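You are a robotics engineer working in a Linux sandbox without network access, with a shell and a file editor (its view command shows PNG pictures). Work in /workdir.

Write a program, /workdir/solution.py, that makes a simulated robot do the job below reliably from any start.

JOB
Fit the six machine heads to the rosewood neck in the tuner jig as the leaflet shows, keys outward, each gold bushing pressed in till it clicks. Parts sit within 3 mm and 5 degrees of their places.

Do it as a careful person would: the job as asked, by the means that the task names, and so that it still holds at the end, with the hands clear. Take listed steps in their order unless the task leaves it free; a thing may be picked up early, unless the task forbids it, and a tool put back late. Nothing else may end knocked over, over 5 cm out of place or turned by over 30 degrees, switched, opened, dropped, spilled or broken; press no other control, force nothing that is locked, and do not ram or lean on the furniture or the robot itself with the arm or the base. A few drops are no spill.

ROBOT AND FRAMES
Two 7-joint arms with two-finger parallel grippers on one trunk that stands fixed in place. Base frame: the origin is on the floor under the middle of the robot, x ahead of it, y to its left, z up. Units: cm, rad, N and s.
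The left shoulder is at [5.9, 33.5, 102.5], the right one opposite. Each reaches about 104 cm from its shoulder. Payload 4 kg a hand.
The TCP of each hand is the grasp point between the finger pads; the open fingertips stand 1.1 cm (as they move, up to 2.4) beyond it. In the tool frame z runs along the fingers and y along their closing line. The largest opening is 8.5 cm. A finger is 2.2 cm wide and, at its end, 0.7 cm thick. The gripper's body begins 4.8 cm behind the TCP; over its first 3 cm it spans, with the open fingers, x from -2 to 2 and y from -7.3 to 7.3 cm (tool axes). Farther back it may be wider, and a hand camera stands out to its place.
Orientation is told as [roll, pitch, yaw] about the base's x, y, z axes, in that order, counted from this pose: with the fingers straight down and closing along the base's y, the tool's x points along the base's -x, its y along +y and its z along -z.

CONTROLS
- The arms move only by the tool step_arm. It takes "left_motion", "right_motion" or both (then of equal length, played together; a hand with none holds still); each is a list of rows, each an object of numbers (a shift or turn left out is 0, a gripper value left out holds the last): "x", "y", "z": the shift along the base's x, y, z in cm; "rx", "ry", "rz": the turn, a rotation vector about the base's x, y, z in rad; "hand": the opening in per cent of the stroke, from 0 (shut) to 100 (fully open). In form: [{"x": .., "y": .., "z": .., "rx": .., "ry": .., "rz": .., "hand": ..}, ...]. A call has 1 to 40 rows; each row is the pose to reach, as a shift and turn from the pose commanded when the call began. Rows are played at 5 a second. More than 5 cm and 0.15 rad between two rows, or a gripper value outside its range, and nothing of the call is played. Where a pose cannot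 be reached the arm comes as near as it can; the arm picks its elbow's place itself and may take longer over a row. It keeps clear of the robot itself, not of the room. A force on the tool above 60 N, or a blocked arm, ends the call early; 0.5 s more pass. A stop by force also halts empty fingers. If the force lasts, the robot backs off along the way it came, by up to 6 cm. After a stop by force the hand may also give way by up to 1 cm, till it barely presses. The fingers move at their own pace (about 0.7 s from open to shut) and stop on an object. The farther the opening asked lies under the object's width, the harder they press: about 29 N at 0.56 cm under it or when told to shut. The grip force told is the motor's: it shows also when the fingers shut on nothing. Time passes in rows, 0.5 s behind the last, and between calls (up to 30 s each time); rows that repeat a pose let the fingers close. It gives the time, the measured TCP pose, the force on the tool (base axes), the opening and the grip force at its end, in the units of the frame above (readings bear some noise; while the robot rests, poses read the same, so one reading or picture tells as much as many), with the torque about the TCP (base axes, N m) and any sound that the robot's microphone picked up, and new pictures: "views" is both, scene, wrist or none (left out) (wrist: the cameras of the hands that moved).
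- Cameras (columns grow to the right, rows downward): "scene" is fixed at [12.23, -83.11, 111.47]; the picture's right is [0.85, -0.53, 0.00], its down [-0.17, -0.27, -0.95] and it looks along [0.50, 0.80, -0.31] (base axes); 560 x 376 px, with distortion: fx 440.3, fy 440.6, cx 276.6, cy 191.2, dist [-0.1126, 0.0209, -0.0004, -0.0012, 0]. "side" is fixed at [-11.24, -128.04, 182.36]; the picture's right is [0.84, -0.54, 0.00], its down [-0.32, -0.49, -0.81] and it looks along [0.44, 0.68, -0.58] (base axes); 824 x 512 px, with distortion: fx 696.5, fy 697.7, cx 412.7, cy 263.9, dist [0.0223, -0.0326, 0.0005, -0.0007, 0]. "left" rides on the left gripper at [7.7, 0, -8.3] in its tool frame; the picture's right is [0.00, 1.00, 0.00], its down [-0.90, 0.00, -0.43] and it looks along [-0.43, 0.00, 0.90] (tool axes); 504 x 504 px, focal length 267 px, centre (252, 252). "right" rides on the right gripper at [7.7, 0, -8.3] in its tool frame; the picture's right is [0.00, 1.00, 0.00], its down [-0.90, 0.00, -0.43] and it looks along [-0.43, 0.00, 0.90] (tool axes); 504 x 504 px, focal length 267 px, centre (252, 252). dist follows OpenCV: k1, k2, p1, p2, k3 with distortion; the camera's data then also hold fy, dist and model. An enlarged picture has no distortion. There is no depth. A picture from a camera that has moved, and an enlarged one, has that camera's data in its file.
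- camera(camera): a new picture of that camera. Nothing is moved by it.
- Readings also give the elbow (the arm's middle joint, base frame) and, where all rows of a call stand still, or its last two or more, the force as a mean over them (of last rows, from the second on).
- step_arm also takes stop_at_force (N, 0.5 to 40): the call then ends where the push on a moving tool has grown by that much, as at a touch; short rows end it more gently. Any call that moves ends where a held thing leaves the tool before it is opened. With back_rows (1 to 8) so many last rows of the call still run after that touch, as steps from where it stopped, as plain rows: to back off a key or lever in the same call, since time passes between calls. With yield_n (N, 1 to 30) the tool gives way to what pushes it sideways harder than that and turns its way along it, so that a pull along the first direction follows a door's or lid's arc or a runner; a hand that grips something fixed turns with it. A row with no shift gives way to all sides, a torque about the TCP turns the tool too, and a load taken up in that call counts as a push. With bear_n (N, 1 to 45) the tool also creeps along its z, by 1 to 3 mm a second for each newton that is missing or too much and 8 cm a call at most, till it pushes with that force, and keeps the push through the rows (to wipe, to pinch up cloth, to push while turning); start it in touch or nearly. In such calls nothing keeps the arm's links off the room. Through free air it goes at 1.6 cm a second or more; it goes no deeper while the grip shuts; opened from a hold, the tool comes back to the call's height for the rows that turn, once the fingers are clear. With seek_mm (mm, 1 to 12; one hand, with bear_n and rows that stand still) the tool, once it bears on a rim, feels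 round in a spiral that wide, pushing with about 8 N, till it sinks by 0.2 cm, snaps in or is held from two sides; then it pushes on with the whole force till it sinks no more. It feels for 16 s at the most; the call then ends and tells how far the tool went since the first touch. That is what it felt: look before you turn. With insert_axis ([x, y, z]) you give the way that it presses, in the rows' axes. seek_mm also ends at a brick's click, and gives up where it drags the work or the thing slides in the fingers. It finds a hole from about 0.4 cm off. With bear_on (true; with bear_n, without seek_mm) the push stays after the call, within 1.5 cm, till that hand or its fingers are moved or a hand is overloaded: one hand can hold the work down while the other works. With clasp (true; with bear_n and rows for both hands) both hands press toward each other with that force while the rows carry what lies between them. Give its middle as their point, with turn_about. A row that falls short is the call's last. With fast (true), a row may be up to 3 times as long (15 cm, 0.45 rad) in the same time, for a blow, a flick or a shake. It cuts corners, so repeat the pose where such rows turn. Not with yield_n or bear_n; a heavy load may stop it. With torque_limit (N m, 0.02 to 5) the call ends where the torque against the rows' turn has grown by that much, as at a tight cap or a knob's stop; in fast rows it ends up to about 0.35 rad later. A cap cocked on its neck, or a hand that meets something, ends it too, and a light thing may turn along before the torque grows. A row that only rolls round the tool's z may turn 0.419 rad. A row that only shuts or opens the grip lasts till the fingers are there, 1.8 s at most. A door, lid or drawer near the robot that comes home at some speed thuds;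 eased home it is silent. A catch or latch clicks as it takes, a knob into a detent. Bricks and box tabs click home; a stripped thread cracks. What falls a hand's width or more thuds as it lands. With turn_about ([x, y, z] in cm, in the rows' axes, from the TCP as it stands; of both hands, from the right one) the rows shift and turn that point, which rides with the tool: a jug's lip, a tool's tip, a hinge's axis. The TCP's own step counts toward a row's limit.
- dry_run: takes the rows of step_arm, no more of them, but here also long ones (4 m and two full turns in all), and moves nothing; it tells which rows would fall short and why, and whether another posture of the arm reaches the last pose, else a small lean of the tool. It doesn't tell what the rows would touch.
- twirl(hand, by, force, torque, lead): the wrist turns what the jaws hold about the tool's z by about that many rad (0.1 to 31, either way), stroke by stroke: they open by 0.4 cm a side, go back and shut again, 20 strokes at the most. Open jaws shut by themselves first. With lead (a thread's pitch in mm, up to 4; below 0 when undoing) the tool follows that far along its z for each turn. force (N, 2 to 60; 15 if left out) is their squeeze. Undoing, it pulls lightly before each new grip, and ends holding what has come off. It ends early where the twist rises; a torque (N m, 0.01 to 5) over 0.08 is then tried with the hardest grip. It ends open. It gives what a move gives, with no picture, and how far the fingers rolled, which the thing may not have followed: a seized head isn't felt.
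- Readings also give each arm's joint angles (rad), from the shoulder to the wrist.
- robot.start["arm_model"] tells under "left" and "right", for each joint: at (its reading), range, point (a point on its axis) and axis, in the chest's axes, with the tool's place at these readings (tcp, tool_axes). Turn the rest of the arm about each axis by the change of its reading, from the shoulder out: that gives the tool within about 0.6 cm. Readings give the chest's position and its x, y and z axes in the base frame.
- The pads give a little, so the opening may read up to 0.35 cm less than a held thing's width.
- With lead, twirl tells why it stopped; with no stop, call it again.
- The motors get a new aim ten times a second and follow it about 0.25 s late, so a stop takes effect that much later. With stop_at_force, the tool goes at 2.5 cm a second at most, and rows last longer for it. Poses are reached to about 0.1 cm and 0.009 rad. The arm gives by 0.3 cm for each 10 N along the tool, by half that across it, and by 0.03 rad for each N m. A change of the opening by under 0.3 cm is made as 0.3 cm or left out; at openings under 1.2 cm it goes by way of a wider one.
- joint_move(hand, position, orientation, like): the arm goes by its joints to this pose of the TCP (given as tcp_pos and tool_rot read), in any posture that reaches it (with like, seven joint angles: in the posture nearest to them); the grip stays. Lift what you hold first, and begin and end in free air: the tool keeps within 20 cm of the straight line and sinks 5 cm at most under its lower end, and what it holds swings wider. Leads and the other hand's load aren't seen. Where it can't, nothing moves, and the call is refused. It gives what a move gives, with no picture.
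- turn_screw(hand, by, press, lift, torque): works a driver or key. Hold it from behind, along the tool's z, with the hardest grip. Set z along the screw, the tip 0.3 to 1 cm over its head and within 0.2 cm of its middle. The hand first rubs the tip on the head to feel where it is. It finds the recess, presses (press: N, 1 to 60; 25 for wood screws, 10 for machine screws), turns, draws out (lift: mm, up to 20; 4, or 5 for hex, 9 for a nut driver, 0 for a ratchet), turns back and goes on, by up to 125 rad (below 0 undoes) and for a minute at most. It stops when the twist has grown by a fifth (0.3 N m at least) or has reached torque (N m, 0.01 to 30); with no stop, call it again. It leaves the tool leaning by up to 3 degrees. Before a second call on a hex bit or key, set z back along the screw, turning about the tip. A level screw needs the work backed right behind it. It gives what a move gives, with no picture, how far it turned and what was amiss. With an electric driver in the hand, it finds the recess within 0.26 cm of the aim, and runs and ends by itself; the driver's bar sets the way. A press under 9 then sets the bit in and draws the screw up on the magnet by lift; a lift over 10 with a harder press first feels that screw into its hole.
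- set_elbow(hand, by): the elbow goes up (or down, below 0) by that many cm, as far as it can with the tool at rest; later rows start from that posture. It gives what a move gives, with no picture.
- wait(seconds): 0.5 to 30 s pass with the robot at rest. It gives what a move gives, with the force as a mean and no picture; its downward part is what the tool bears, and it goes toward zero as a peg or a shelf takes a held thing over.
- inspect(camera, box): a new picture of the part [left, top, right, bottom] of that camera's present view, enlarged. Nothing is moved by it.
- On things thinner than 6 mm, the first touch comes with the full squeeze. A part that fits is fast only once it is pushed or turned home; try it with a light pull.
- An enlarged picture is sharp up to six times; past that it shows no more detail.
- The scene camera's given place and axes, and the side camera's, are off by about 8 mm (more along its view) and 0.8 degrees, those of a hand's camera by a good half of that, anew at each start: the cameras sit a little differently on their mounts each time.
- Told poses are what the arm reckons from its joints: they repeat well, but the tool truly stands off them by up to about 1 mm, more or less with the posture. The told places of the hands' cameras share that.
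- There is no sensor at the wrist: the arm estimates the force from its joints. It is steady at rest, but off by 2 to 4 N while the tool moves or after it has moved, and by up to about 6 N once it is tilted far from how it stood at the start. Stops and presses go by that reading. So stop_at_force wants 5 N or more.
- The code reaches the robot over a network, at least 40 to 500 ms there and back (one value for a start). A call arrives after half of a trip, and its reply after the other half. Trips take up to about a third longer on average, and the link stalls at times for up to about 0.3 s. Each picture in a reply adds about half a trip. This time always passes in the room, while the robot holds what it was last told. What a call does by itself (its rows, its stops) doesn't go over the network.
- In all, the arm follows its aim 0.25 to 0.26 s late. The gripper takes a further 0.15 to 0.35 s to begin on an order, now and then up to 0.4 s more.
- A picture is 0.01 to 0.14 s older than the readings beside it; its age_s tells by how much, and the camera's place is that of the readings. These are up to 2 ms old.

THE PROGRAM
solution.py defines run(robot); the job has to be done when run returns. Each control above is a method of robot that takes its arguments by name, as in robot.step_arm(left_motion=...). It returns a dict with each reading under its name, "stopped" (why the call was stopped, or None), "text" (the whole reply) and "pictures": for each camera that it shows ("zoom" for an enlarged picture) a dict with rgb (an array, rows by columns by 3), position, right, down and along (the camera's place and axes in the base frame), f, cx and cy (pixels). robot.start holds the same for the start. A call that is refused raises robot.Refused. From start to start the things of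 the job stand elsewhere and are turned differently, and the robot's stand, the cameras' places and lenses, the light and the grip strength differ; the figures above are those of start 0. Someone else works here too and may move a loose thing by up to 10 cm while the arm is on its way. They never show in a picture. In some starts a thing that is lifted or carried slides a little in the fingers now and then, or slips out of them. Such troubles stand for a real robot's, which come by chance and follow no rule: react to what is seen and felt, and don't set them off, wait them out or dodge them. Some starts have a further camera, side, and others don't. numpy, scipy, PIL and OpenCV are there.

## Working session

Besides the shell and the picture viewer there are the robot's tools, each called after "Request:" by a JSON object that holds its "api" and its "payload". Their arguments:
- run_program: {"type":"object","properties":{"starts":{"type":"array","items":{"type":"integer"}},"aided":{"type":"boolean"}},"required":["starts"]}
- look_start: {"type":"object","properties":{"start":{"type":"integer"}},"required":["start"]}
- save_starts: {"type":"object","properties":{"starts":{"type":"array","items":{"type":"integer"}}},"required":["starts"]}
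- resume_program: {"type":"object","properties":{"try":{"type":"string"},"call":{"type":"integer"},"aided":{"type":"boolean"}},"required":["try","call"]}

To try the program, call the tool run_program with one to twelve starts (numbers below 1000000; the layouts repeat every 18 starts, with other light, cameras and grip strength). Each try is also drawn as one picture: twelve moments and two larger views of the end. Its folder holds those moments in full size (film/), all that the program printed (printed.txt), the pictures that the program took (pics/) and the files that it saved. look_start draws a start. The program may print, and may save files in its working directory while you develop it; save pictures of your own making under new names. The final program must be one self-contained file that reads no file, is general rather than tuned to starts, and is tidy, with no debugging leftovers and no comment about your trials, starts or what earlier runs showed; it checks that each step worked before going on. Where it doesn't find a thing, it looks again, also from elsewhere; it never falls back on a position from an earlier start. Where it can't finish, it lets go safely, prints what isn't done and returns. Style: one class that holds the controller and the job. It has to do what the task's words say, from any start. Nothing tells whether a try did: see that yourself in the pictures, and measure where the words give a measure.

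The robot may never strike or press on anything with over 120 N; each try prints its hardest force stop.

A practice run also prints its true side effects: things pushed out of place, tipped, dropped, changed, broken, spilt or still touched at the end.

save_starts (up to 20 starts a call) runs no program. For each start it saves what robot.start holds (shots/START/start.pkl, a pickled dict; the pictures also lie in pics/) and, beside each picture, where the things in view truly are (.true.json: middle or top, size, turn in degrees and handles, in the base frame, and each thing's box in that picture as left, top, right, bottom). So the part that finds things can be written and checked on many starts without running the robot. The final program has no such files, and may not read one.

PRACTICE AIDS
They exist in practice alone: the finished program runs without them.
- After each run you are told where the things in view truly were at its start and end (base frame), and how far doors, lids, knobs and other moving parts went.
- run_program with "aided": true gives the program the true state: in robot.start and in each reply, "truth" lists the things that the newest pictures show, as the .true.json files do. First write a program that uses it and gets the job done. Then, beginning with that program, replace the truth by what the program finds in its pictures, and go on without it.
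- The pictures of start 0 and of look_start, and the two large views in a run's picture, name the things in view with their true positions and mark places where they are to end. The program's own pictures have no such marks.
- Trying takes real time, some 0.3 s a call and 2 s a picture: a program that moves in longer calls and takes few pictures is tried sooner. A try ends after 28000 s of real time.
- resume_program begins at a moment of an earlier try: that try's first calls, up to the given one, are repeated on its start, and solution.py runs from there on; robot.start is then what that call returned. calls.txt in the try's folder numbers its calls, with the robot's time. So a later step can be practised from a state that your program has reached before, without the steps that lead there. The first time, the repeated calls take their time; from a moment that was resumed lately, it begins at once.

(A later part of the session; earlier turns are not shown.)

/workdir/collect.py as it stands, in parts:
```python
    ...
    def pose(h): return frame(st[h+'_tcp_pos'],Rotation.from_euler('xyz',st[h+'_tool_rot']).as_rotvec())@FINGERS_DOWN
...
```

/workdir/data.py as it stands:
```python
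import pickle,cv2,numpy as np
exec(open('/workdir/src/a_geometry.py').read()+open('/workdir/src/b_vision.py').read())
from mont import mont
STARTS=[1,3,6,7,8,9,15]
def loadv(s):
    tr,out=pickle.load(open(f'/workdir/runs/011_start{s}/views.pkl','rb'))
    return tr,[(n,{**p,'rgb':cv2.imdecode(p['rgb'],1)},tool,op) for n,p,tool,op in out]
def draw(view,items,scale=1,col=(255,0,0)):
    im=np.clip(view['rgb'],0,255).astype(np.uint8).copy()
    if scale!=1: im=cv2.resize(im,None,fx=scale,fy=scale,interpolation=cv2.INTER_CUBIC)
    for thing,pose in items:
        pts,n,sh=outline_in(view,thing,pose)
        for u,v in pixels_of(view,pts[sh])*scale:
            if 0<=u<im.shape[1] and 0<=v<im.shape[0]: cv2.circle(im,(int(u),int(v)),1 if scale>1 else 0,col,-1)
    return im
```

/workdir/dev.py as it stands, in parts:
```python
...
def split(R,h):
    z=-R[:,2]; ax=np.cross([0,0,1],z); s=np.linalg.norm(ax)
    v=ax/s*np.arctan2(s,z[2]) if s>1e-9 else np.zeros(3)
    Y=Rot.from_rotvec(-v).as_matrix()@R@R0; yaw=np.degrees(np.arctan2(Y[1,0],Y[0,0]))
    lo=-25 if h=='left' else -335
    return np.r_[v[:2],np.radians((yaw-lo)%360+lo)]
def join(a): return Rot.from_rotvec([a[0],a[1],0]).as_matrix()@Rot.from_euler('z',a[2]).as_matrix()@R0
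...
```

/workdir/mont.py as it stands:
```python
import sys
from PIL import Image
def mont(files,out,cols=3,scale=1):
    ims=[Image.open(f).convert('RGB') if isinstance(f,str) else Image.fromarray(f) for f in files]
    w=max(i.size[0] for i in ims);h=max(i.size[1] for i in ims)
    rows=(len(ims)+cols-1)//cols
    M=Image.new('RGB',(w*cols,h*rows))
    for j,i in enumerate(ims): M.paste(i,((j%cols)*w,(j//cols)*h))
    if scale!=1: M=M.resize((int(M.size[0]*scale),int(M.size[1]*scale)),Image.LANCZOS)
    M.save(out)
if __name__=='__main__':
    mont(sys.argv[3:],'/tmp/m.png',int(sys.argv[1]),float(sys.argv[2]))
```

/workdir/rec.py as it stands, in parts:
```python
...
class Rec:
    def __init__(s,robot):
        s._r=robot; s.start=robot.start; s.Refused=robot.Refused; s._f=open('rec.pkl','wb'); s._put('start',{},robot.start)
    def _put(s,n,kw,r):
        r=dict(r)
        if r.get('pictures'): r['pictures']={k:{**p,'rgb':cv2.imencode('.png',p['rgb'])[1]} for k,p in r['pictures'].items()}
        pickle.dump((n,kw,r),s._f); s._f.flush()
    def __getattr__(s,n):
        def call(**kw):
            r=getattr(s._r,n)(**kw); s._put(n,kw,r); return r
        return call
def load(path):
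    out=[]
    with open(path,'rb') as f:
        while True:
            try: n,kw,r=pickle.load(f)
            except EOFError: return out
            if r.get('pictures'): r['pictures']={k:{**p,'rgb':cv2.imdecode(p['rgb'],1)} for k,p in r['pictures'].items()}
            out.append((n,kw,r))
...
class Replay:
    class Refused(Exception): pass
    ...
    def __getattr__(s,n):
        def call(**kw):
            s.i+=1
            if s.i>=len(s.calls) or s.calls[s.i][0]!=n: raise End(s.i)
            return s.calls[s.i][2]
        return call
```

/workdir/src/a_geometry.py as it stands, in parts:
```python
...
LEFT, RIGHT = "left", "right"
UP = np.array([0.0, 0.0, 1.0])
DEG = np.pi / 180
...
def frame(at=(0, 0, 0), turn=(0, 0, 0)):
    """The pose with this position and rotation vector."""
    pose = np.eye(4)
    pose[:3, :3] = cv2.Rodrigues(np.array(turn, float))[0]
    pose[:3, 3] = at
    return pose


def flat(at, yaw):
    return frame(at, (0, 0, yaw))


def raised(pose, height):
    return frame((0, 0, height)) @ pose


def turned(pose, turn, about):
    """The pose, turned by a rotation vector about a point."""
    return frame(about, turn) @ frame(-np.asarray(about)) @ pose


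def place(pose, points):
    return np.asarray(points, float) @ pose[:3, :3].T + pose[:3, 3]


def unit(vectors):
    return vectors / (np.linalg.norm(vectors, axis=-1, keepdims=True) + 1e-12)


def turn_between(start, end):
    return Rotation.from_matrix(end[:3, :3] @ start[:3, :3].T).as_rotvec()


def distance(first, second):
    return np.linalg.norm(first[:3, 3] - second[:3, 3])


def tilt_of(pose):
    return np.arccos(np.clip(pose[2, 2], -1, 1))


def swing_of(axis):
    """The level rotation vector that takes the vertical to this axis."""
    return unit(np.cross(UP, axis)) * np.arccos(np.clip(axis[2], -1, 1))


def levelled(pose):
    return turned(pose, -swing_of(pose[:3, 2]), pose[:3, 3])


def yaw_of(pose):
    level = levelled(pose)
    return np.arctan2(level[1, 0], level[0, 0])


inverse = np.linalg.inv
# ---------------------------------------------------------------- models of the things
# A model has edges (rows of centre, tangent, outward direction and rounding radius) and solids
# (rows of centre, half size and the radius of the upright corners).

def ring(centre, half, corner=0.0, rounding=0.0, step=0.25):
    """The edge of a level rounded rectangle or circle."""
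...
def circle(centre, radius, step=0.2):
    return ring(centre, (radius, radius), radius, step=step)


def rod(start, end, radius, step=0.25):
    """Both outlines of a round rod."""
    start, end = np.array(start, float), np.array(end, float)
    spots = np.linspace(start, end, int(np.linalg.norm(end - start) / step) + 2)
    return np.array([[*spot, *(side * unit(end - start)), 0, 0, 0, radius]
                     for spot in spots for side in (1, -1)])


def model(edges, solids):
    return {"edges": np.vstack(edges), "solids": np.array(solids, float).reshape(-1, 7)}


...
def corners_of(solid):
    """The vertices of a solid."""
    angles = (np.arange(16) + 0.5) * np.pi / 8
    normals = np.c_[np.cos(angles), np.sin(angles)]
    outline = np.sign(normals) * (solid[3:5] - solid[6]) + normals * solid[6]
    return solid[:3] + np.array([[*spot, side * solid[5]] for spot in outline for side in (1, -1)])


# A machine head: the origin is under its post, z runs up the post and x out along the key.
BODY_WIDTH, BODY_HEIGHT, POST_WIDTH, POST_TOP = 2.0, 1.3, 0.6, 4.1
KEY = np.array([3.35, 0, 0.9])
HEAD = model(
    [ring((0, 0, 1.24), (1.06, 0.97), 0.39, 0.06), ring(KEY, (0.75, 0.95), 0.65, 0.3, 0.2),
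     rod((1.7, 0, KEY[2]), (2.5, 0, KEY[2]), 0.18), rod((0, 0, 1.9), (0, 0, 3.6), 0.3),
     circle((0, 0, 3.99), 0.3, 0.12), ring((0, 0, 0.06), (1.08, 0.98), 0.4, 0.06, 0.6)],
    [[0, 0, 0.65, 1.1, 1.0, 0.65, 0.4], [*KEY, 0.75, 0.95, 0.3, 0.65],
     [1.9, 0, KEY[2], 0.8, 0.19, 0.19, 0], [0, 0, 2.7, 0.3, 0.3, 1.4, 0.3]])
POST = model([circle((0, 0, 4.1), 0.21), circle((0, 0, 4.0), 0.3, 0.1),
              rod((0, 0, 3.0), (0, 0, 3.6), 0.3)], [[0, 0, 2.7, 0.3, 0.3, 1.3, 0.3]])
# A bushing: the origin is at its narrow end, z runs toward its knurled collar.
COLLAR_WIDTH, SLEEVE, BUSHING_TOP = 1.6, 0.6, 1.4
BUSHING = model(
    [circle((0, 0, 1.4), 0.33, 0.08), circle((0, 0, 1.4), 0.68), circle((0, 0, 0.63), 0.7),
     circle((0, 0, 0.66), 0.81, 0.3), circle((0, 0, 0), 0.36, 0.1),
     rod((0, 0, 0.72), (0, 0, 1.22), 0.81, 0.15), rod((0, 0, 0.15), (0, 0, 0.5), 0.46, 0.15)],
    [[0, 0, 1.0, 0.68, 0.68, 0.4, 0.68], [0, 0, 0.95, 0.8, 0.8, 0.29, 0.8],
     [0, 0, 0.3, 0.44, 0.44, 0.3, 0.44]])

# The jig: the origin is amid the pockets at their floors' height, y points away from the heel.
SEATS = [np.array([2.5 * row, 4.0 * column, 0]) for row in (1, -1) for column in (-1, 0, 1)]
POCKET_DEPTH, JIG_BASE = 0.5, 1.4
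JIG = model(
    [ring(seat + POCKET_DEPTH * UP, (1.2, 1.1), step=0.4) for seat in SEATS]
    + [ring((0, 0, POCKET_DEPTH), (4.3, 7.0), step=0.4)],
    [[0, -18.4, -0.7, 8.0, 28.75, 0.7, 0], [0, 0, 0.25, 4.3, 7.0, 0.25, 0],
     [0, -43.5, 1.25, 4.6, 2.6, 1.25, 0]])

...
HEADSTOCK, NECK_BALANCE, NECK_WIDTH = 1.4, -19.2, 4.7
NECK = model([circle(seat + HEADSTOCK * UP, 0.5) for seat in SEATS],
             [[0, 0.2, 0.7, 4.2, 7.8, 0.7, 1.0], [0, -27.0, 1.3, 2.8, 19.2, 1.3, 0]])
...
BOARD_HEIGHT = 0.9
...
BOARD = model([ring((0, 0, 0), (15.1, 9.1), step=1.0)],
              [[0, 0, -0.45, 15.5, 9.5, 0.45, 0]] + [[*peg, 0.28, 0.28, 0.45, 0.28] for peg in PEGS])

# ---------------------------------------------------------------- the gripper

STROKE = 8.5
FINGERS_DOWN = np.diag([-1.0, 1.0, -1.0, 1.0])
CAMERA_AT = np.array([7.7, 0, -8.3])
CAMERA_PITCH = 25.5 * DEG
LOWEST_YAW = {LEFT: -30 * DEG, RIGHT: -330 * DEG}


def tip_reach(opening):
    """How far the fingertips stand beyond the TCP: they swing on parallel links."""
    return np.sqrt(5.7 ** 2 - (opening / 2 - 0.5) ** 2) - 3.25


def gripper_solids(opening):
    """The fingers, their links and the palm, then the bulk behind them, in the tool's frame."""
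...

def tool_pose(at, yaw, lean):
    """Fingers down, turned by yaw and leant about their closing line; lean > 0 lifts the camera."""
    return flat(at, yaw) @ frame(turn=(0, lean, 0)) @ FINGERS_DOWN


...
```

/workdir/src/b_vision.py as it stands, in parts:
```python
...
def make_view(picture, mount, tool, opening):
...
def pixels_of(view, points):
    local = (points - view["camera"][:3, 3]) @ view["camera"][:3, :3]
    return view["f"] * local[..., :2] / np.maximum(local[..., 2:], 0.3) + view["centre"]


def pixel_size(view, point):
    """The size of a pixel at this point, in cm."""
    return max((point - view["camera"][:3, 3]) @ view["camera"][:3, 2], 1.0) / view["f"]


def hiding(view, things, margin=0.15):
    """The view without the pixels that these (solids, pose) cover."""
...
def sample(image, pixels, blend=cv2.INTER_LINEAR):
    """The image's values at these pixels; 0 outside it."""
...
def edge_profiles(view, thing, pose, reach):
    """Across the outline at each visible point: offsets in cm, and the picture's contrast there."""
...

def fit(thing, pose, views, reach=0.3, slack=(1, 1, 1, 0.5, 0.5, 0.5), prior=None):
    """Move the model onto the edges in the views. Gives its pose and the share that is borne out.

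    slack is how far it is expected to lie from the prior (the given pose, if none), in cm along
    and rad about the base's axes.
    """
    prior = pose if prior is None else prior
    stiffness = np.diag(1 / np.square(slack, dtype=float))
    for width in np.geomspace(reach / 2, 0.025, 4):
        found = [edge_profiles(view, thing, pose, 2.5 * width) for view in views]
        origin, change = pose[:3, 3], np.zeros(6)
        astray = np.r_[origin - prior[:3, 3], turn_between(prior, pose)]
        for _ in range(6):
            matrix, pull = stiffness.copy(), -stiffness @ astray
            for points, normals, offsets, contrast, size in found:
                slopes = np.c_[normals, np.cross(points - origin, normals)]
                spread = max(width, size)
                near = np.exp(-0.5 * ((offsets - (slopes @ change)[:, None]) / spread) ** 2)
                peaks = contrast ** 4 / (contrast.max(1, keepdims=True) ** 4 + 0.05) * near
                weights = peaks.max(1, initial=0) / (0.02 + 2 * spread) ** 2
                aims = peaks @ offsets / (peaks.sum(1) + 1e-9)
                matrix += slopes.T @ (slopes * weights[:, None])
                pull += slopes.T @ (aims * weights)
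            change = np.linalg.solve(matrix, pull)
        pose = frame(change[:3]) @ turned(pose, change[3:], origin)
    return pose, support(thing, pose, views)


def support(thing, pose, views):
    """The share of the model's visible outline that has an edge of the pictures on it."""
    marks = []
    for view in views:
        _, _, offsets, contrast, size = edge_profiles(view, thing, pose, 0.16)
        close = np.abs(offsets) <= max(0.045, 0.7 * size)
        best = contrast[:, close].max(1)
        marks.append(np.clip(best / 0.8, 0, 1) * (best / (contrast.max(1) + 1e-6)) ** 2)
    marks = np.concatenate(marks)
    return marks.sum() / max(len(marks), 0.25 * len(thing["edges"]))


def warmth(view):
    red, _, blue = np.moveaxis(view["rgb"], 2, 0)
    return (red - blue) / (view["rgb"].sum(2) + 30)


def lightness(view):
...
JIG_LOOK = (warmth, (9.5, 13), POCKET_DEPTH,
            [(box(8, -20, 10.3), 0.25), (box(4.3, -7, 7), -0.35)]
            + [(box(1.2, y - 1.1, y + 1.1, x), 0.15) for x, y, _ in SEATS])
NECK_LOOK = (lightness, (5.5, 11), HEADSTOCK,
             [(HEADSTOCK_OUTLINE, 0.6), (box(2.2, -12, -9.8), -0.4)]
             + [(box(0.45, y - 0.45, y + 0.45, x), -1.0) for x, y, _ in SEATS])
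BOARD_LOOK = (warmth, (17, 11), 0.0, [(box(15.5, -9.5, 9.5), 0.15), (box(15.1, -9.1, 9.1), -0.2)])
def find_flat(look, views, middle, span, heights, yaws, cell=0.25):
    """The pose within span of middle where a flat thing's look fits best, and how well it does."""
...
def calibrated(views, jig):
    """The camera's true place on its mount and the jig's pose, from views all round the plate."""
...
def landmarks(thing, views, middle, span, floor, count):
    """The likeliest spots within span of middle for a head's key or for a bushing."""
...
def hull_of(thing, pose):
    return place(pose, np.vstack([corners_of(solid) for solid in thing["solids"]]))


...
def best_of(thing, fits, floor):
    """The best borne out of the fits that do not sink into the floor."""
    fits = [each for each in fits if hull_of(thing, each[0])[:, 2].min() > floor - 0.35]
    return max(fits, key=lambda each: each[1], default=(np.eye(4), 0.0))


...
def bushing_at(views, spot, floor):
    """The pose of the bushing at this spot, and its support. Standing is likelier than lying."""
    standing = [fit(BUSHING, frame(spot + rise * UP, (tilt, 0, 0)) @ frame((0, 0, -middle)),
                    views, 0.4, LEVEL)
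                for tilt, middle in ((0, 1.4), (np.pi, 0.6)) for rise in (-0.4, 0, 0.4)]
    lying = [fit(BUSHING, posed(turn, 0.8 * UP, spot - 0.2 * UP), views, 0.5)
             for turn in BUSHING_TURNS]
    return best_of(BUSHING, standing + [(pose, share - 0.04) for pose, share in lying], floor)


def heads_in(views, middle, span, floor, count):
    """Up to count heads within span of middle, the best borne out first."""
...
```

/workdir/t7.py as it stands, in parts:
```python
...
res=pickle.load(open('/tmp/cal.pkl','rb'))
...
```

View /tmp/m.png

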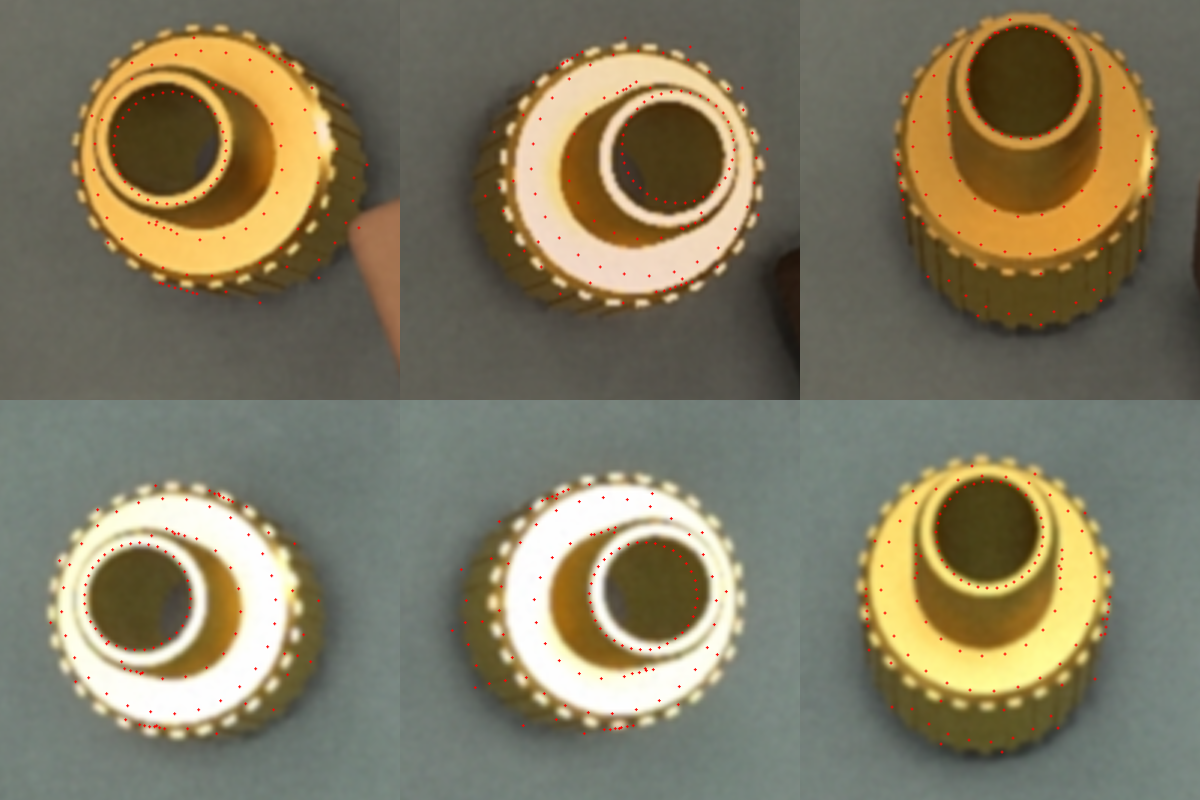

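```bash
cd /workdir; df -h . | tail -1; du -sh runs; python3 - <<'E'
s=open('src/a_geometry.py').read()
a=s.index("BUSHING = model("); b=s.index("# The jig:")
s=s[:a]+'''BUSHING = model(
    [circle((0, 0, 1.4), 0.33, 0.06), circle((0, 0, 1.4), 0.68, 0.15),
     circle((0, 0, 1.28), 0.81, 0.4), circle((0, 0, 0.66), 0.81, 0.4),
     circle((0, 0, SLEEVE), 0.71, 0.15), circle((0, 0, SLEEVE), 0.48, 0.15),
     circle((0, 0, 0), 0.34, 0.06),
     rod((0, 0, 0.72), (0, 0, 1.22), 0.81, 0.12), rod((0, 0, 0.15), (0, 0, 0.5), 0.47, 0.12)],
    [[0, 0, 1.0, 0.68, 0.68, 0.4, 0.68], [0, 0, 0.95, 0.8, 0.8, 0.29, 0.8],
     [0, 0, 0.3, 0.44, 0.44, 0.3, 0.44]])

'''+s[b:]
open('src/a_geometry.py','w').write(s)
s=open('src/b_vision.py').read()
a=s.index("def support("); b=s.index("def warmth")
s=s[:a]+'''def support(thing, pose, views):
    """The share of the model's visible outline that has an edge of the pictures on it.

    Each view may be off by the little that the arm errs about its camera's place.
    """
    total, count = 0, 0
    nudges = np.array([(*nudge, 0) for nudge in itertools.product((-0.05, 0, 0.05), repeat=2)])
    for view in views:
        _, normals, offsets, contrast, size = edge_profiles(view, thing, pose, 0.18)
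        shifts = nudges @ view["camera"][:3, :3].T @ normals.T
        best = (contrast * (np.abs(offsets - shifts[..., None]) <= max(0.04, 0.7 * size))).max(2)
        total += (np.minimum(best / 0.8, 1) * (best / (contrast.max(1) + 1e-6)) ** 2).sum(1).max()
        count += len(normals)
    return total / max(count, 0.25 * len(thing["edges"]))


'''+s[b:]
s=s.replace("    return best_of(BUSHING, standing + [(pose, share - 0.04) for pose, share in lying], floor)","    fits = [(pose, share + 0.06 * (pose[2, 2] < 0)) for pose, share in standing]\n    return best_of(BUSHING, fits + [(pose, share - 0.04) for pose, share in lying], floor)")
open('src/b_vision.py','w').write(s)
E
sed -i '/^B=model/,$d' t7.py; python3 t7.py; python3 t2.py 1 6 7 9 15 | cut -c1-170
python3 -c "
from data import *
tr,o=loadv(3); res=pickle.load(open('/tmp/cal.pkl','rb')); mount,jig,neck,board=res[3]
tr,o=loadv(8); mount,jig,neck,board=res[8]
n,p,tool,op=o[2]; v=make_view(p,mount,tool,op)
X,Y=np.meshgrid(np.arange(-22,12,.05),np.arange(12,-50,-.05))
im=sample(v['rgb'],pixels_of(v,place(jig,np.stack([X,Y,0*X+1.3],-1)))).astype(np.uint8).copy()
for y in range(-50,12,5): cv2.putText(im,str(y),(650,int((12-y)*20)),0,.4,(255,0,0),1)
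for x in range(-20,12,2): cv2.putText(im,'|%d'%x,(int((x+22)*20),1230),0,.4,(255,0,0),1)
print(v['camera'][:3,3],jig[:3,3]); mont([im[700:]],'/tmp/m.png',1)
"
```

```text
/dev/vda        252G  1.9G   80G   3% /
433M	runs
0:0.79/+0.25 z+0.09  180:0.74/+0.22 z+0.04  0:0.80/+0.27 z+0.07  0:0.81/+0.26 z+0.04  90:0.78/+0.30 z+0.19  0:0.82/+0.29 z+0.12  0:0.78/+0.25 z+0.11  0:0.80/+0.25 z+0.09  0:0.81/+0.29 z+0.01  0:0.78/+0.25 z+0.00  0:0.80/+0.29 z+0.06  180:0.72/+0.08 z+0.07  0:0.77/+0.25 z+0.08  0:0.74/+0.20 z+0.23  0:0.81/+0.26 z+0.13  0:0.79/+0.25 z+0.10
1 7.2 0.89(d0.3 t0/0) 0.89(d0.3 t0/0) 0.88(d0.2 t1/0) 0.86(d0.3 t1/0) 0.81(d0.3 t46/46) 0.73(d0.2 t24/24) x0.47
    0.2 0.56(0.1,+0.6) 0.52(0.1,+0.6) 0.50(0.2,+0.6) 0.44(0.2,+0.9) 0.38(0.3,+0.2) 0.36(0.2,+0.2) 0.30x62,-18 0.28x55,-16 0.22x60,-18
    m0.75(d0.2 t47/46 1.1s) m0.79(d0.2 t24/24 1.7s) m0.80(d0.2 t0/0 0.6s) g0.79(d0.2 t0/0 1.2s)
6 6.6 0.89(d0.1 t1/0) 0.87(d0.1 t1/0) 0.87(d0.2 t0/0) 0.86(d0.2 t1/0) 0.85(d0.3 t1/0) 0.75(d0.1 t88/90) x0.00
    0.2 0.50(0.2,+0.6) 0.44(0.3,+0.6) 0.43(0.2,+0.6) 0.36(0.1,+0.6) 0.34(0.2,+0.6) 0.29(0.3,+0.1) 0.21x62,-19 0.18x55,-17 0.15x60,-19
    g0.74(d0.2 t91/90 1.1s) m0.79(d0.2 t89/90 1.7s) m0.87(d0.2 t0/0 0.6s) g0.82(d0.2 t0/0 1.1s)
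7 4.5 0.90(d0.2 t1/0) 0.89(d0.2 t1/0) 0.88(d0.2 t1/0) 0.88(d0.2 t1/0) 0.87(d0.2 t1/0) 0.73(d0.2 t84/78)
    0.2 0.51(0.5,+0.9) 0.51(0.1,+0.2) 0.45(0.2,+0.9) 0.45(0.1,+0.2) 0.42(0.2,+0.2) 0.30(0.0,+0.8) 0.23x54,-20 0.19x66,-15 0.18x49,9
    m0.63(d0.2 t81/78 2.6s) g0.78(d0.2 t0/0 1.1s) m0.78(d0.2 t0/0 0.6s) g0.79(d0.2 t0/0 1.1s)
9 4.1 0.90(d0.3 t0/0) 0.89(d0.1 t1/0) 0.88(d0.1 t1/0) 0.88(d0.1 t2/0) 0.88(d0.2 t1/0) 0.87(d0.2 t1/0)
    0.2 0.55(0.2,+0.6) 0.45(0.1,+0.6) 0.43(0.5,+1.0) 0.41(0.0,+0.6) 0.34(0.1,+0.1) 0.33(0.1,+0.8) 0.29x58,-19 0.22x57,-19 0.19x58,-20
    g0.78(d0.1 t180/180 1.1s) g0.77(d0.1 t0/0 1.2s) m0.82(d0.2 t1/0 1.2s) g0.74(d0.3 t0/0 1.2s)
15 7.1 0.90(d0.2 t2/0) 0.90(d0.2 t2/0) 0.88(d0.3 t1/0) 0.87(d0.2 t1/0) 0.86(d0.2 t7/6) 0.86(d0.3 t1/0) 0.52(d1.1 t92/0)
    0.2 0.48(0.3,+0.6) 0.45(0.0,+0.9) 0.45(0.4,+0.6) 0.32(0.3,+0.6) 0.32(0.3,+0.2) 0.30(0.3,+1.3) 0.18x55,-20 0.14x56,-20 0.11x72,-10
    m0.67(d0.2 t6/6 2.7s) g0.81(d0.2 t0/0 1.2s) m0.75(d0.2 t0/0 0.6s) g0.79(d0.2 t0/0 1.2s)
[ 61.59839536 -15.29753715 112.54434818] [73.15550904  1.70603129 75.26492402]
```

View /tmp/m.png

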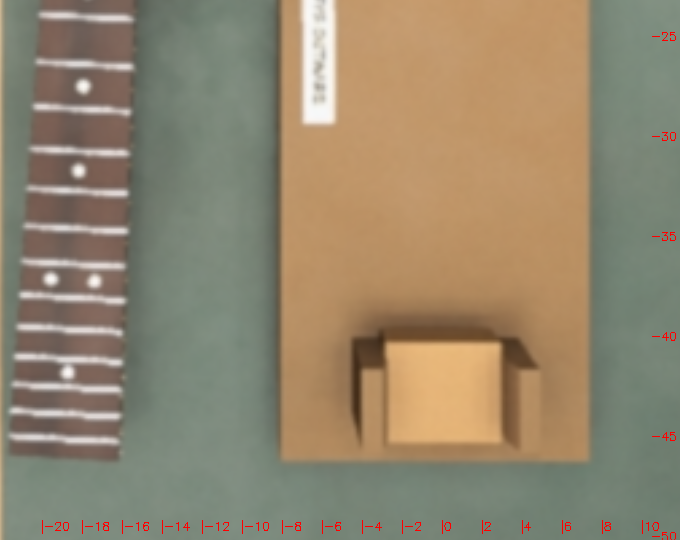

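```bash
cd /workdir; python3 - <<'E'
s=open('src/a_geometry.py').read()
s=s.replace('''[0, -43.5, 1.25, 4.6, 2.6, 1.25, 0]])''','''[0, -42.8, 1.25, 4.4, 2.6, 1.25, 0]])''')
s=s.replace('''SEATS = [np.array([2.5 * row, 4.0 * column, 0]) for row in (1, -1) for column in (-1, 0, 1)]
''','''SEATS = [np.array([2.5 * row, 4.0 * column, 0]) for row in (1, -1) for column in (-1, 0, 1)]
HEAD_PLACES = [flat(seat, 0 if seat[0] > 0 else np.pi) for seat in SEATS]
''')
s=s.replace('''LOWEST_YAW = {LEFT: -30 * DEG, RIGHT: -330 * DEG}
''','''SHOULDER = {LEFT: np.array([5.9, 33.5, 102.5]), RIGHT: np.array([5.9, -33.5, 102.5])}
WRIST = 30.9
''')
a=s.index("def tool_pose(")
s=s[:a]+'''def tool_pose(at, heading, lean):
    """Fingers down, the camera toward the heading; a lean above 0 brings it over the fingertips."""
    return flat(at, heading + np.pi) @ frame(turn=(0, lean, 0)) @ FINGERS_DOWN


def with_point_at(tool, point, target):
    """The tool's pose, shifted so that this point of its own frame lies at the target."""
    return frame(target - place(tool, point)) @ tool


def with_corner_at(tool, opening, target):
    """The tool's pose, shifted so that the fingertips' low corners straddle the target."""
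    side = 1.1 if tool[2, 0] < 0 else -1.1
    return with_point_at(tool, (side, 0, tip_reach(opening)), target)


def looking(eye, point, heading):
    """The tool's pose that puts its camera at eye and aims it at the point."""
    tool = with_point_at(tool_pose((0, 0, 0), heading, CAMERA_PITCH), CAMERA_AT, eye)
    return turned(tool, swing_of(unit(eye - point)), eye)


def bearing(hand, points):
    """The direction in which the points lie from the shoulder."""
    offsets = points - SHOULDER[hand]
    return np.arctan2(offsets[..., 1], offsets[..., 0])


def wrists_of(tools):
    return tools[..., :3, 3] - WRIST * tools[..., :3, 2]


def twist_of(hand, tools):
    """How far the camera is turned from the arm's own direction; the wrist allows half a turn."""
    side, along = tools[..., :3, 0], tools[..., :3, 2]
    level = side + side[..., 2:] / (1.001 - along[..., 2:]) * along
    twist = np.arctan2(level[..., 1], level[..., 0]) - bearing(hand, wrists_of(tools))
    return (twist + np.pi) % (2 * np.pi) - np.pi


def attitude(hand, tool):
    """The tool's swing from the vertical, and its heading within the turn that the wrist has."""
    heading = bearing(hand, wrists_of(tool)) + twist_of(hand, tool)
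    return np.r_[swing_of(-tool[:3, 2])[:2], heading]


def path_between(hand, start, end, step, turn_step=0.13):
    """Evenly spaced poses from start to end, turning the way that the wrist allows."""
    first, last = attitude(hand, start), attitude(hand, end)
    count = int(max(distance(start, end) / step, np.linalg.norm(last - first) / turn_step)) + 1
    path = []
    for share in np.arange(1, count) / count:
        now = first + share * (last - first)
        at = start[:3, 3] + share * (end[:3, 3] - start[:3, 3])
        path.append(frame(at, (*now[:2], 0)) @ tool_pose((0, 0, 0), now[2], 0))
    return path + [end]


def path_through(hand, poses, step, turn_step=0.13):
    return [pose for start, end in zip(poses, poses[1:])
            for pose in path_between(hand, start, end, step, turn_step)]


def rows_along(start, path, opening=None):
    rows = []
    for pose in path:
        values = np.r_[pose[:3, 3] - start[:3, 3], turn_between(start, pose)]
        rows.append(dict(zip(("x", "y", "z", "rx", "ry", "rz"), map(float, values))))
        if opening is not None:
            rows[-1]["hand"] = float(np.clip(100 * opening / STROKE, 0, 100))
    return rows

'''
s=s.replace('''def model(edges, solids):
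    return {"edges": np.vstack(edges), "solids": np.array(solids, float).reshape(-1, 7)}
''','''def model(edges, solids, **more):
    return {"edges": np.vstack(edges), "solids": np.array(solids, float), **more}
''')
s=s.replace('''# A model has edges (rows of centre, tangent, outward direction and rounding radius) and solids
# (rows of centre, half size and the radius of the upright corners).''','''# A model has edges (rows of centre, tangent, outward direction and rounding radius) and solids
# (rows of centre, half size and the radius of the upright corners). A small part also has a middle
# and is held by a round stretch of its z axis: its width and span, and the level of the part that
# the fingers must stay above.''')
s=s.replace('''BODY_WIDTH, BODY_HEIGHT, POST_WIDTH, POST_TOP = 2.0, 1.3, 0.6, 4.1''','''BODY_HEIGHT, POST_TOP = 1.3, 4.1''')
s=s.replace('''[0, 0, 2.7, 0.3, 0.3, 1.4, 0.3]])
POST''','''[0, 0, 2.7, 0.3, 0.3, 1.4, 0.3]],
    name="machine head", middle=(1.4, 0, 1.3), width=0.6, span=(1.9, 3.9), shoulder=1.7)
POST''')
s=s.replace('''COLLAR_WIDTH, SLEEVE, BUSHING_TOP = 1.6, 0.6, 1.4''','''SLEEVE, BUSHING_TOP = 0.6, 1.4''')
s=s.replace('''     [0, 0, 0.3, 0.44, 0.44, 0.3, 0.44]])''','''     [0, 0, 0.3, 0.44, 0.44, 0.3, 0.44]],
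    name="bushing", middle=(0, 0, 0.9), width=1.55, span=(0.65, 1.3), shoulder=-np.inf)''')
open('src/a_geometry.py','w').write(s)

s=open('src/b_vision.py').read()
s=s.replace('''def fit(thing, pose, views, reach=0.3, slack=(1, 1, 1, 0.5, 0.5, 0.5), prior=None):''','''def fit(thing, pose, views, reach=0.3, slack=(1, 1, 1, 0.5, 0.5, 0.5), pivot=(0, 0, 0)):''')
s=s.replace('''    slack is how far it is expected to lie from the prior (the given pose, if none), in cm along
    and rad about the base's axes.
    """
    prior = pose if prior is None else prior
''','''    slack is how far it may be expected to move: in cm at the pivot along the base's axes, and in
    rad about them.
    """
    prior = pose
''')
s=s.replace('''origin, change = pose[:3, 3], np.zeros(6)
        astray = np.r_[origin - prior[:3, 3], turn_between(prior, pose)]''','''origin, change = place(pose, pivot), np.zeros(6)
        astray = np.r_[origin - place(prior, pivot), turn_between(prior, pose)]''')
open('src/b_vision.py','w').write(s)
E
cat > src/c_planning.py <<'E'

# ---------------------------------------------------------------- planning

MAP_CORNER, MAP_CELL, MAP_SHAPE = np.array([10.0, -80.0]), 0.1, (1600, 1100)


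def map_cells(points):
    return (points[..., :2] - MAP_CORNER) / MAP_CELL


def height_map(things, floor):
    """The height of what stands on the table, cell by cell."""
    heights = np.full(MAP_SHAPE, floor, np.float32)
    hulls = [place(pose, corners_of(solid)) for thing, pose in things for solid in thing["solids"]]
    for hull in sorted(hulls, key=lambda points: points[:, 2].max()):
        outline = cv2.convexHull(map_cells(hull).astype(np.int32))
        cv2.fillConvexPoly(heights, outline, max(float(hull[:, 2].max()), floor))
    return heights


def widened(heights, margin):
    size = 2 * round(margin / MAP_CELL) + 1
    return cv2.dilate(heights, cv2.getStructuringElement(cv2.MORPH_ELLIPSE, (size, size)))


def headroom(heights, points):
    """How high the lowest of each set of points is over the map."""
    return (points[..., 2] - sample(heights, map_cells(points), cv2.INTER_NEAREST)).min(-1)


def gripper_skin(width, opening):
    """Points on the gripper, whose fingers sweep from this opening to that width."""
    solids = np.vstack([gripper_solids(opening), gripper_solids(width)[:2]])
    points = []
    for solid in solids:
        finger = solid[2] > 0
        half = solid[3:6] + (0 if finger else 0.25)
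        axes = [np.linspace(-1, 1, int(2 * size / (0.8 if finger else 1.6)) + 2) for size in half]
        grid = np.array(list(itertools.product(*axes)))
        points.append(solid[:3] + grid[np.abs(grid).max(1) == 1] * half)
    return np.vstack(points)


def strain(hand, tools):
    """How awkward these poses are for the arm; infinite where it cannot take them."""
    reach = np.linalg.norm(wrists_of(tools) - SHOULDER[hand], axis=-1)
    twist = np.abs(twist_of(hand, tools))
    cost = 0.25 * np.maximum(reach - 70, 0) + 0.04 * np.maximum(45 - reach, 0) + (twist / 2.4) ** 4
    return np.where((reach > 28) & (reach < 72.3) & (twist < 155 * DEG), cost, np.inf)


def lean_of(tools):
    return np.arctan2(tools[..., 2, 0], -tools[..., 2, 2])


def posture_cost(tools):
    """The strain of these poses of the left hand, and how far they are from upright."""
    lean, roll = lean_of(tools), np.abs(tools[..., 2, 1])
    cost = strain(LEFT, tools) + (lean / 0.9) ** 4 + (roll / 0.25) ** 2
    return np.where((lean > -45 * DEG) & (lean < 68 * DEG) & (roll < 0.42), cost, np.inf)


def opening_for(thing):
    return thing["width"] + 1.2


# Shifts of the fingers in the plane of their pads, from where the middle of their end is at the
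# middle of the stretch to be held.
GRIP_SHIFTS = np.array([frame((across, 0, deeper)) for across in np.arange(-0.9, 1.0, 0.15)
                        for deeper in np.arange(-0.15, 1.3, 0.15)])


def looseness(thing, grips):
    """How poorly these grips hold the part; infinite where they miss it or run into it."""
    tip = tip_reach(thing["width"])
    line = np.linspace(*thing["span"], 9)[:, None] * UP
    local = (line - grips[:, None, :3, 3]) @ grips[:, :3, :3]
    bite = np.minimum(1.1 - np.abs(local[..., 0]), tip - local[..., 2])
    ends = grips[:, 2] @ np.array([(x, 0, z, 1) for x in (-1.1, 1.1) for z in (tip, tip - 4)]).T
    cost = 4 * (1 - np.clip(bite / 0.5, 0, 1).mean(1))
    return np.where((bite.max(1) > 0.2) & (ends.min(1) > thing["shoulder"]), cost, np.inf)


def crowding(tools, skin, maps):
    """How near the gripper comes to the things around; infinite where it would touch them."""
    points = skin @ tools[:, :3, :3].transpose(0, 2, 1) + tools[:, None, :3, 3]
    tight, loose = (headroom(heights, points) for heights in maps)
    cost = 4 * np.maximum(0.3 - tight, 0) + np.clip(0.1 - loose, 0, 1)
    return np.where(tight > 0.08, cost, np.inf)


def grip_options(thing, pose, targets, maps):
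    """Ways to take the part from its pose to one of the (pose, cost) targets, the best first.

    Each is the tool's pose in the part's frame and the index of the target.
    """
    middle, tip = np.mean(thing["span"]) * UP, tip_reach(thing["width"]) * UP
    grips = np.array([with_point_at(tool_pose((0, 0, 0), heading, lean), tip, middle)
                      for heading in np.arange(0, 360, 15) * DEG
                      for lean in np.arange(-165, 180, 7.5) * DEG])
    ends = np.array([target for target, _ in targets])[:, None] @ grips
    costs = (posture_cost(pose @ grips) + posture_cost(ends) + ((lean_of(ends) - 0.35) / 0.6) ** 2
             + np.array([cost for _, cost in targets])[:, None])
    skin = gripper_skin(thing["width"], opening_for(thing))
    options = []
    for index in np.argsort(costs, axis=None)[:1500]:
        target, grip = np.unravel_index(index, costs.shape)
        if costs[target, grip] >= min([option[0] for option in options], default=np.inf) - 0.5:
            break
        shifted = grips[grip] @ GRIP_SHIFTS
        totals = costs[target, grip] + looseness(thing, shifted)
        for start in (pose, targets[target][0]):
            shifted, totals = shifted[np.isfinite(totals)], totals[np.isfinite(totals)]
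            totals = totals + crowding(start @ shifted, skin, maps) if len(totals) else totals
        if np.isfinite(totals).any():
            options.append((totals.min(), shifted[np.argmin(totals)], target))
    return sorted(options, key=lambda option: option[0])


def resting(thing, attitude_pose, spot):
    """The part in this attitude with its middle over the spot, just touching its level."""
    pose = with_point_at(attitude_pose, thing["middle"], spot)
    return raised(pose, spot[2] - hull_of(thing, pose)[:, 2].min())


def upright_rests(thing, spot):
    """Ways to stand the part at the spot; a head is best left with its key along x."""
    return [(resting(thing, flat(spot, yaw), spot), 2.0 * (thing is HEAD) * np.sin(yaw) ** 2)
            for yaw in np.arange(0, 360, 30) * DEG]


def lying_rests(thing, pose, spot):
    """Ways to lay the part at the spot; it is best left with its top toward the arm."""
    tilt, swing = tilt_of(pose), swing_of(unit(pose[:3, 2] + (1e-3, 0, 0)))
    rests = []
    for aim in np.array([90, 100, 110]) * DEG if tilt > 115 * DEG else [tilt]:
        for yaw in np.arange(0, 360, 20) * DEG:
            if thing is BUSHING:
                turns = [flat(spot, yaw) @ frame(turn=(0, aim, 0)) @ flat(spot, spin)
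                         for spin in np.arange(0, 360, 45) * DEG]
            else:
                turns = [flat(spot, yaw) @ frame(turn=unit(swing) * (aim - tilt)) @ pose]
            for turn in turns:
                for drop in (0.05, 0.3):
                    cost = 1 + turn[0, 2] + 3 * drop + 2 * abs(aim - np.pi / 2)
                    rests.append((raised(resting(thing, turn, spot), drop), cost))
    return rests


def viewpoint(point, heading=None, offset=(0, 0), height=19.0):
    """An easy pose for the left camera to see the point from, near this offset from over it."""
    outward = flat(point, bearing(LEFT, point))
    heading = bearing(LEFT, point) if heading is None else heading
    backs = np.arange(-12, 20)
    tools = np.array([looking(place(outward, (offset[0] - back, offset[1], height)), point, heading)
                      for back in backs])
    return tools[np.argmin(strain(LEFT, tools) + (backs / 5) ** 2)]

E
cat > src/d_job.py <<'E'

# ---------------------------------------------------------------- the job

PARKED = {LEFT: tool_pose((55, 30, 105), 0, 0.3), RIGHT: tool_pose((38, -42, 105), 120 * DEG, 0)}
HOME_JOINTS = [0.0, 0.3, 0.0, 1.7, 0.0, 0.9, 0.0]
SLIDING = (1, 1, 0.02, 0.002, 0.002, 0.1)
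ON_NECK = BODY_HEIGHT + HEADSTOCK - SLEEVE


class TunerFitter:
    """Holds what is known of the scene and works through the leaflet.

    A step that finds something amiss raises RuntimeError; the loop above it then frees the hand,
    looks afresh and tries again.
    """

    def __init__(self, robot):
        self.robot = robot
        self.reading = dict(robot.start)
        self.aim = {hand: self.tool(hand) for hand in (LEFT, RIGHT)}
        self.mount, self.lens = np.eye(4), None
        self.table = self.jig = self.neck = self.board = None
        self.loose = []
        self.held = None
        self.seated, self.pressed, self.neck_laid = set(), set(), False
        self.surveys = 0

    # ------------------------------------------------------------ moving

    def tool(self, hand):
        turn = Rotation.from_euler("xyz", self.reading[hand + "_tool_rot"]).as_rotvec()
        return frame(self.reading[hand + "_tcp_pos"], turn) @ FINGERS_DOWN

    def opening(self, hand):
        return self.reading[hand + "_opening"]

    def move(self, hand, goals, opening=None, step=4.0, touch=None, bearing_on=False):
        """Go through the goals, at most till the force grows by touch. Tells if they were reached.

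        Rows count from the last commanded pose, which is not told. It is kept in self.aim and
        corrected by the readings whenever the hand is free.
        """
        path = path_through(hand, [self.aim[hand], *goals], step) + goals[-1:]
        limit = {} if touch is None else {"stop_at_force": touch}
        while path:
            count = 40 if np.linalg.norm(turn_between(path[0], path[:20][-1])) < 1 else 20
            part, path = path[:count], path[count:]
            rows = rows_along(self.aim[hand], part, opening)
            reply = self.robot.step_arm(**{hand + "_motion": rows}, **limit)
            self.reading.update(reply)
            self.aim[hand] = part[-1]
            log("move", hand, part[-1][:3, 3], self.tool(hand)[:3, 3] - part[-1][:3, 3], turn_between(part[-1], self.tool(hand)), self.reading[hand + "_contact_force"], self.opening(hand), reply["stopped"], [line for line in reply["text"].split("\n") if "reach" in line or "heard" in line])  #DBG
            if reply["stopped"] or "out of reach" in reply["text"]:
                self.aim[hand] = self.tool(hand)
                return False
        if not bearing_on:
            aim, tool = self.aim[hand], self.tool(hand)
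            share = 1.0 if distance(aim, tool) > 0.22 else 0.25
            aim = turned(aim, share * turn_between(aim, tool), aim[:3, 3])
            self.aim[hand] = frame(share * (tool[:3, 3] - aim[:3, 3])) @ aim
        return True

    def route(self, start, goal):
        """Up, across above all that stands on the table, and down to the goal."""
        level = self.table + (12.5 if self.held else 10)
        lifted = [raised(pose, level - pose[2, 3]) for pose in (start, goal) if pose[2, 3] < level]
        return lifted + [goal]

    def travel(self, hand, goal, opening=None):
        step = 2.5 if self.held else 4.0
        if not self.move(hand, self.route(self.aim[hand], goal), opening, step):
            raise RuntimeError(f"the {hand} hand was stopped on its way")

    def shift(self, hand, goal, opening=None, step=1.0):
        """A short straight move near the work."""
        if not self.move(hand, [goal], opening, step, touch=12):
            raise RuntimeError(f"the {hand} hand met something")

    def set_opening(self, hand, opening):
        rows = rows_along(self.aim[hand], [self.aim[hand]] * 3, opening)
        self.reading.update(self.robot.step_arm(**{hand + "_motion": rows}))
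        log("grip", hand, opening, self.opening(hand), self.reading["stopped"], self.reading[hand + "_contact_force"])  #DBG
        return self.opening(hand)

    def in_reach(self, hand, goals):
        path = path_through(hand, [self.aim[hand], *goals], 40, 0.5)[:40]
        reply = self.robot.dry_run(**{hand + "_motion": rows_along(self.aim[hand], path)})
        log("dry", reply["text"][:200])  #DBG
        return "fall short" not in reply["text"]

    def park(self, hand):
        """Take the hand aside, and the left arm into a posture with room to turn either way."""
        tool = self.tool(hand)
        if tool[2, 3] < 97:
            self.move(hand, [raised(self.aim[hand], 97 - tool[2, 3])])
        turn = Rotation.from_matrix((PARKED[hand] @ FINGERS_DOWN)[:3, :3]).as_euler("xyz")
        like = HOME_JOINTS if hand == LEFT else list(self.reading["right_joint angles"])
        self.reading.update(self.robot.joint_move(
            hand=hand, position=PARKED[hand][:3, 3].tolist(), orientation=turn.tolist(), like=like))
        self.aim[hand] = self.tool(hand)
        log("park", hand, self.aim[hand][:3, 3], self.reading[hand + "_joint angles"])  #DBG

    # ------------------------------------------------------------ looking

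    def look(self, point=None, half=5.0):
        """The left camera's view, enlarged to half a width round the point if there is one."""
        tool = self.tool(LEFT)
        if point is None:
            picture = self.robot.camera(camera=LEFT)["pictures"][LEFT]
        else:
            whole = {**self.lens, "camera": tool @ self.lens["in_tool"] @ self.mount}
            size = int(np.clip(half / pixel_size(whole, point), 42, whole["centre"].min()))
            u, v = np.clip(pixels_of(whole, point), size, 2 * whole["centre"] - size).astype(int)
            box = [int(u - size), int(v - size), int(u + size), int(v + size)]
            picture = self.robot.inspect(camera=LEFT, box=box)["pictures"]["zoom"]
        view = make_view(picture, self.mount, tool, self.opening(LEFT))
        if point is None:
            self.lens = {"f": view["f"], "centre": view["centre"],
                         "in_tool": inverse(tool) @ view["told"]}
        return view

    def look_from(self, tool, point=None, half=5.0):
        self.travel(LEFT, tool, None if self.held else STROKE)
        return self.without_held(self.look(point, half))

    def look_round(self, point, half=5.0):
        """Three close views of a point, all from the side that is away from the clutter."""
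        point = np.array([point[0], point[1], max(point[2], self.table + 2)])
        aside = np.clip(self.board[1, 3] + 2 - point[1], -6, 0)
        return [self.look_from(viewpoint(point, offset=(out, side + aside)), point, half)
                for out, side in ((1, 5.5), (-6, 0), (1, -5.5))]

    def without_held(self, view):
        if not self.held:
            return view
        thing, in_tool = self.held
        return hiding(view, [(thing["solids"], view["tool"] @ in_tool)], 0.3)

    def find_jig(self):
        """Find the plate from high up; look from other places if it does not show."""
        for x, height in ((62, 112), (70, 116), (56, 108)):
            views = []
            for y in (25, 5, -15):
                eye = np.array([x, y, height])
                self.move(LEFT, [raised(self.aim[LEFT], max(90 - self.aim[LEFT][2, 3], 0)),
                                 looking(eye, eye - UP, -np.pi / 2)])
                views.append(self.without_held(self.look()))
            levels = np.arange(68, 84.0) if self.jig is None else [self.jig[2, 3]]
            jig, score = find_flat(JIG_LOOK, views, (68, 0), 28, levels, np.arange(-30, 31, 5) * DEG)
            log("jig", jig[:3, 3], score)  #DBG
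            if score > 0.5:
                self.jig, self.table = jig, jig[2, 3] - JIG_BASE
                return
        raise RuntimeError("the jig was not found")

    def calibrate(self):
        """Find how the left camera truly sits, from views of the plate all round."""
        for _ in range(3):
            self.find_jig()
            middle = self.jig[:3, 3]
            views = [self.look_from(viewpoint(middle, bearing(LEFT, middle) + twist, offset),
                                    middle, 9.5)
                     for twist, offset in ((-2.2, (0, 0)), (-1.1, (0, 0)), (0, (2, 0)),
                                           (1.9, (0, 0)), (0, (-9, 0)))]
            mount, jig, error = calibrated(views, self.jig)
            log("calibrated", mount[:3, 3], turn_between(np.eye(4), mount), jig[:3, 3], yaw_of(jig), error)  #DBG
            if error < 0.06:
                self.mount, self.jig, self.table = mount, jig, jig[2, 3] - JIG_BASE
                return
        raise RuntimeError("the views of the jig do not agree")

    def head_place(self, seat):
        return self.jig @ HEAD_PLACES[seat]

    def refit_jig(self, views, reach=0.4):
        """Measure the plate in these views. Tells whether it is where it was."""
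        covers = [(HEAD["solids"], self.head_place(seat)) for seat in self.seated]
        jig, share = fit(JIG, self.jig, [hiding(view, covers, 0.2) for view in views], reach,
                         SLIDING)
        log("refit jig", jig[:3, 3] - self.jig[:3, 3], yaw_of(jig), share)  #DBG
        if share > 0.5:
            self.jig = jig
        return share > 0.5

    def locate_jig(self):
        """Measure the plate from close by, and search for it if it has been moved."""
        for _ in range(3):
            views = self.look_round(self.jig[:3, 3], 9.0)
            if self.refit_jig(views, 0.8):
                return views
            self.find_jig()
        raise RuntimeError("the jig was not found again")

    def survey(self, thing):
        """Look over the work area, from other places each time, and list the loose parts."""
        self.surveys += 1
        x, y = self.jig[:2, 3] + np.array([(-7, -1), (-4, -9), (-10, -5)])[self.surveys % 3 - 1]
        views = []
        for index in range(7):
            eye = np.array([x + 4 * (-1) ** index, y + 7.5 * index, self.table + 28])
            views.append(self.look_from(looking(eye, eye - UP, -np.pi / 2)))
        yaws = np.arange(-30, 31, 3) * DEG
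        board, _ = find_flat(BOARD_LOOK, views, (x, y + 27), 22, [self.table + BOARD_HEIGHT], yaws)
        self.board, _ = fit(BOARD, board, views, 0.5, SLIDING)
        if not self.neck_laid:
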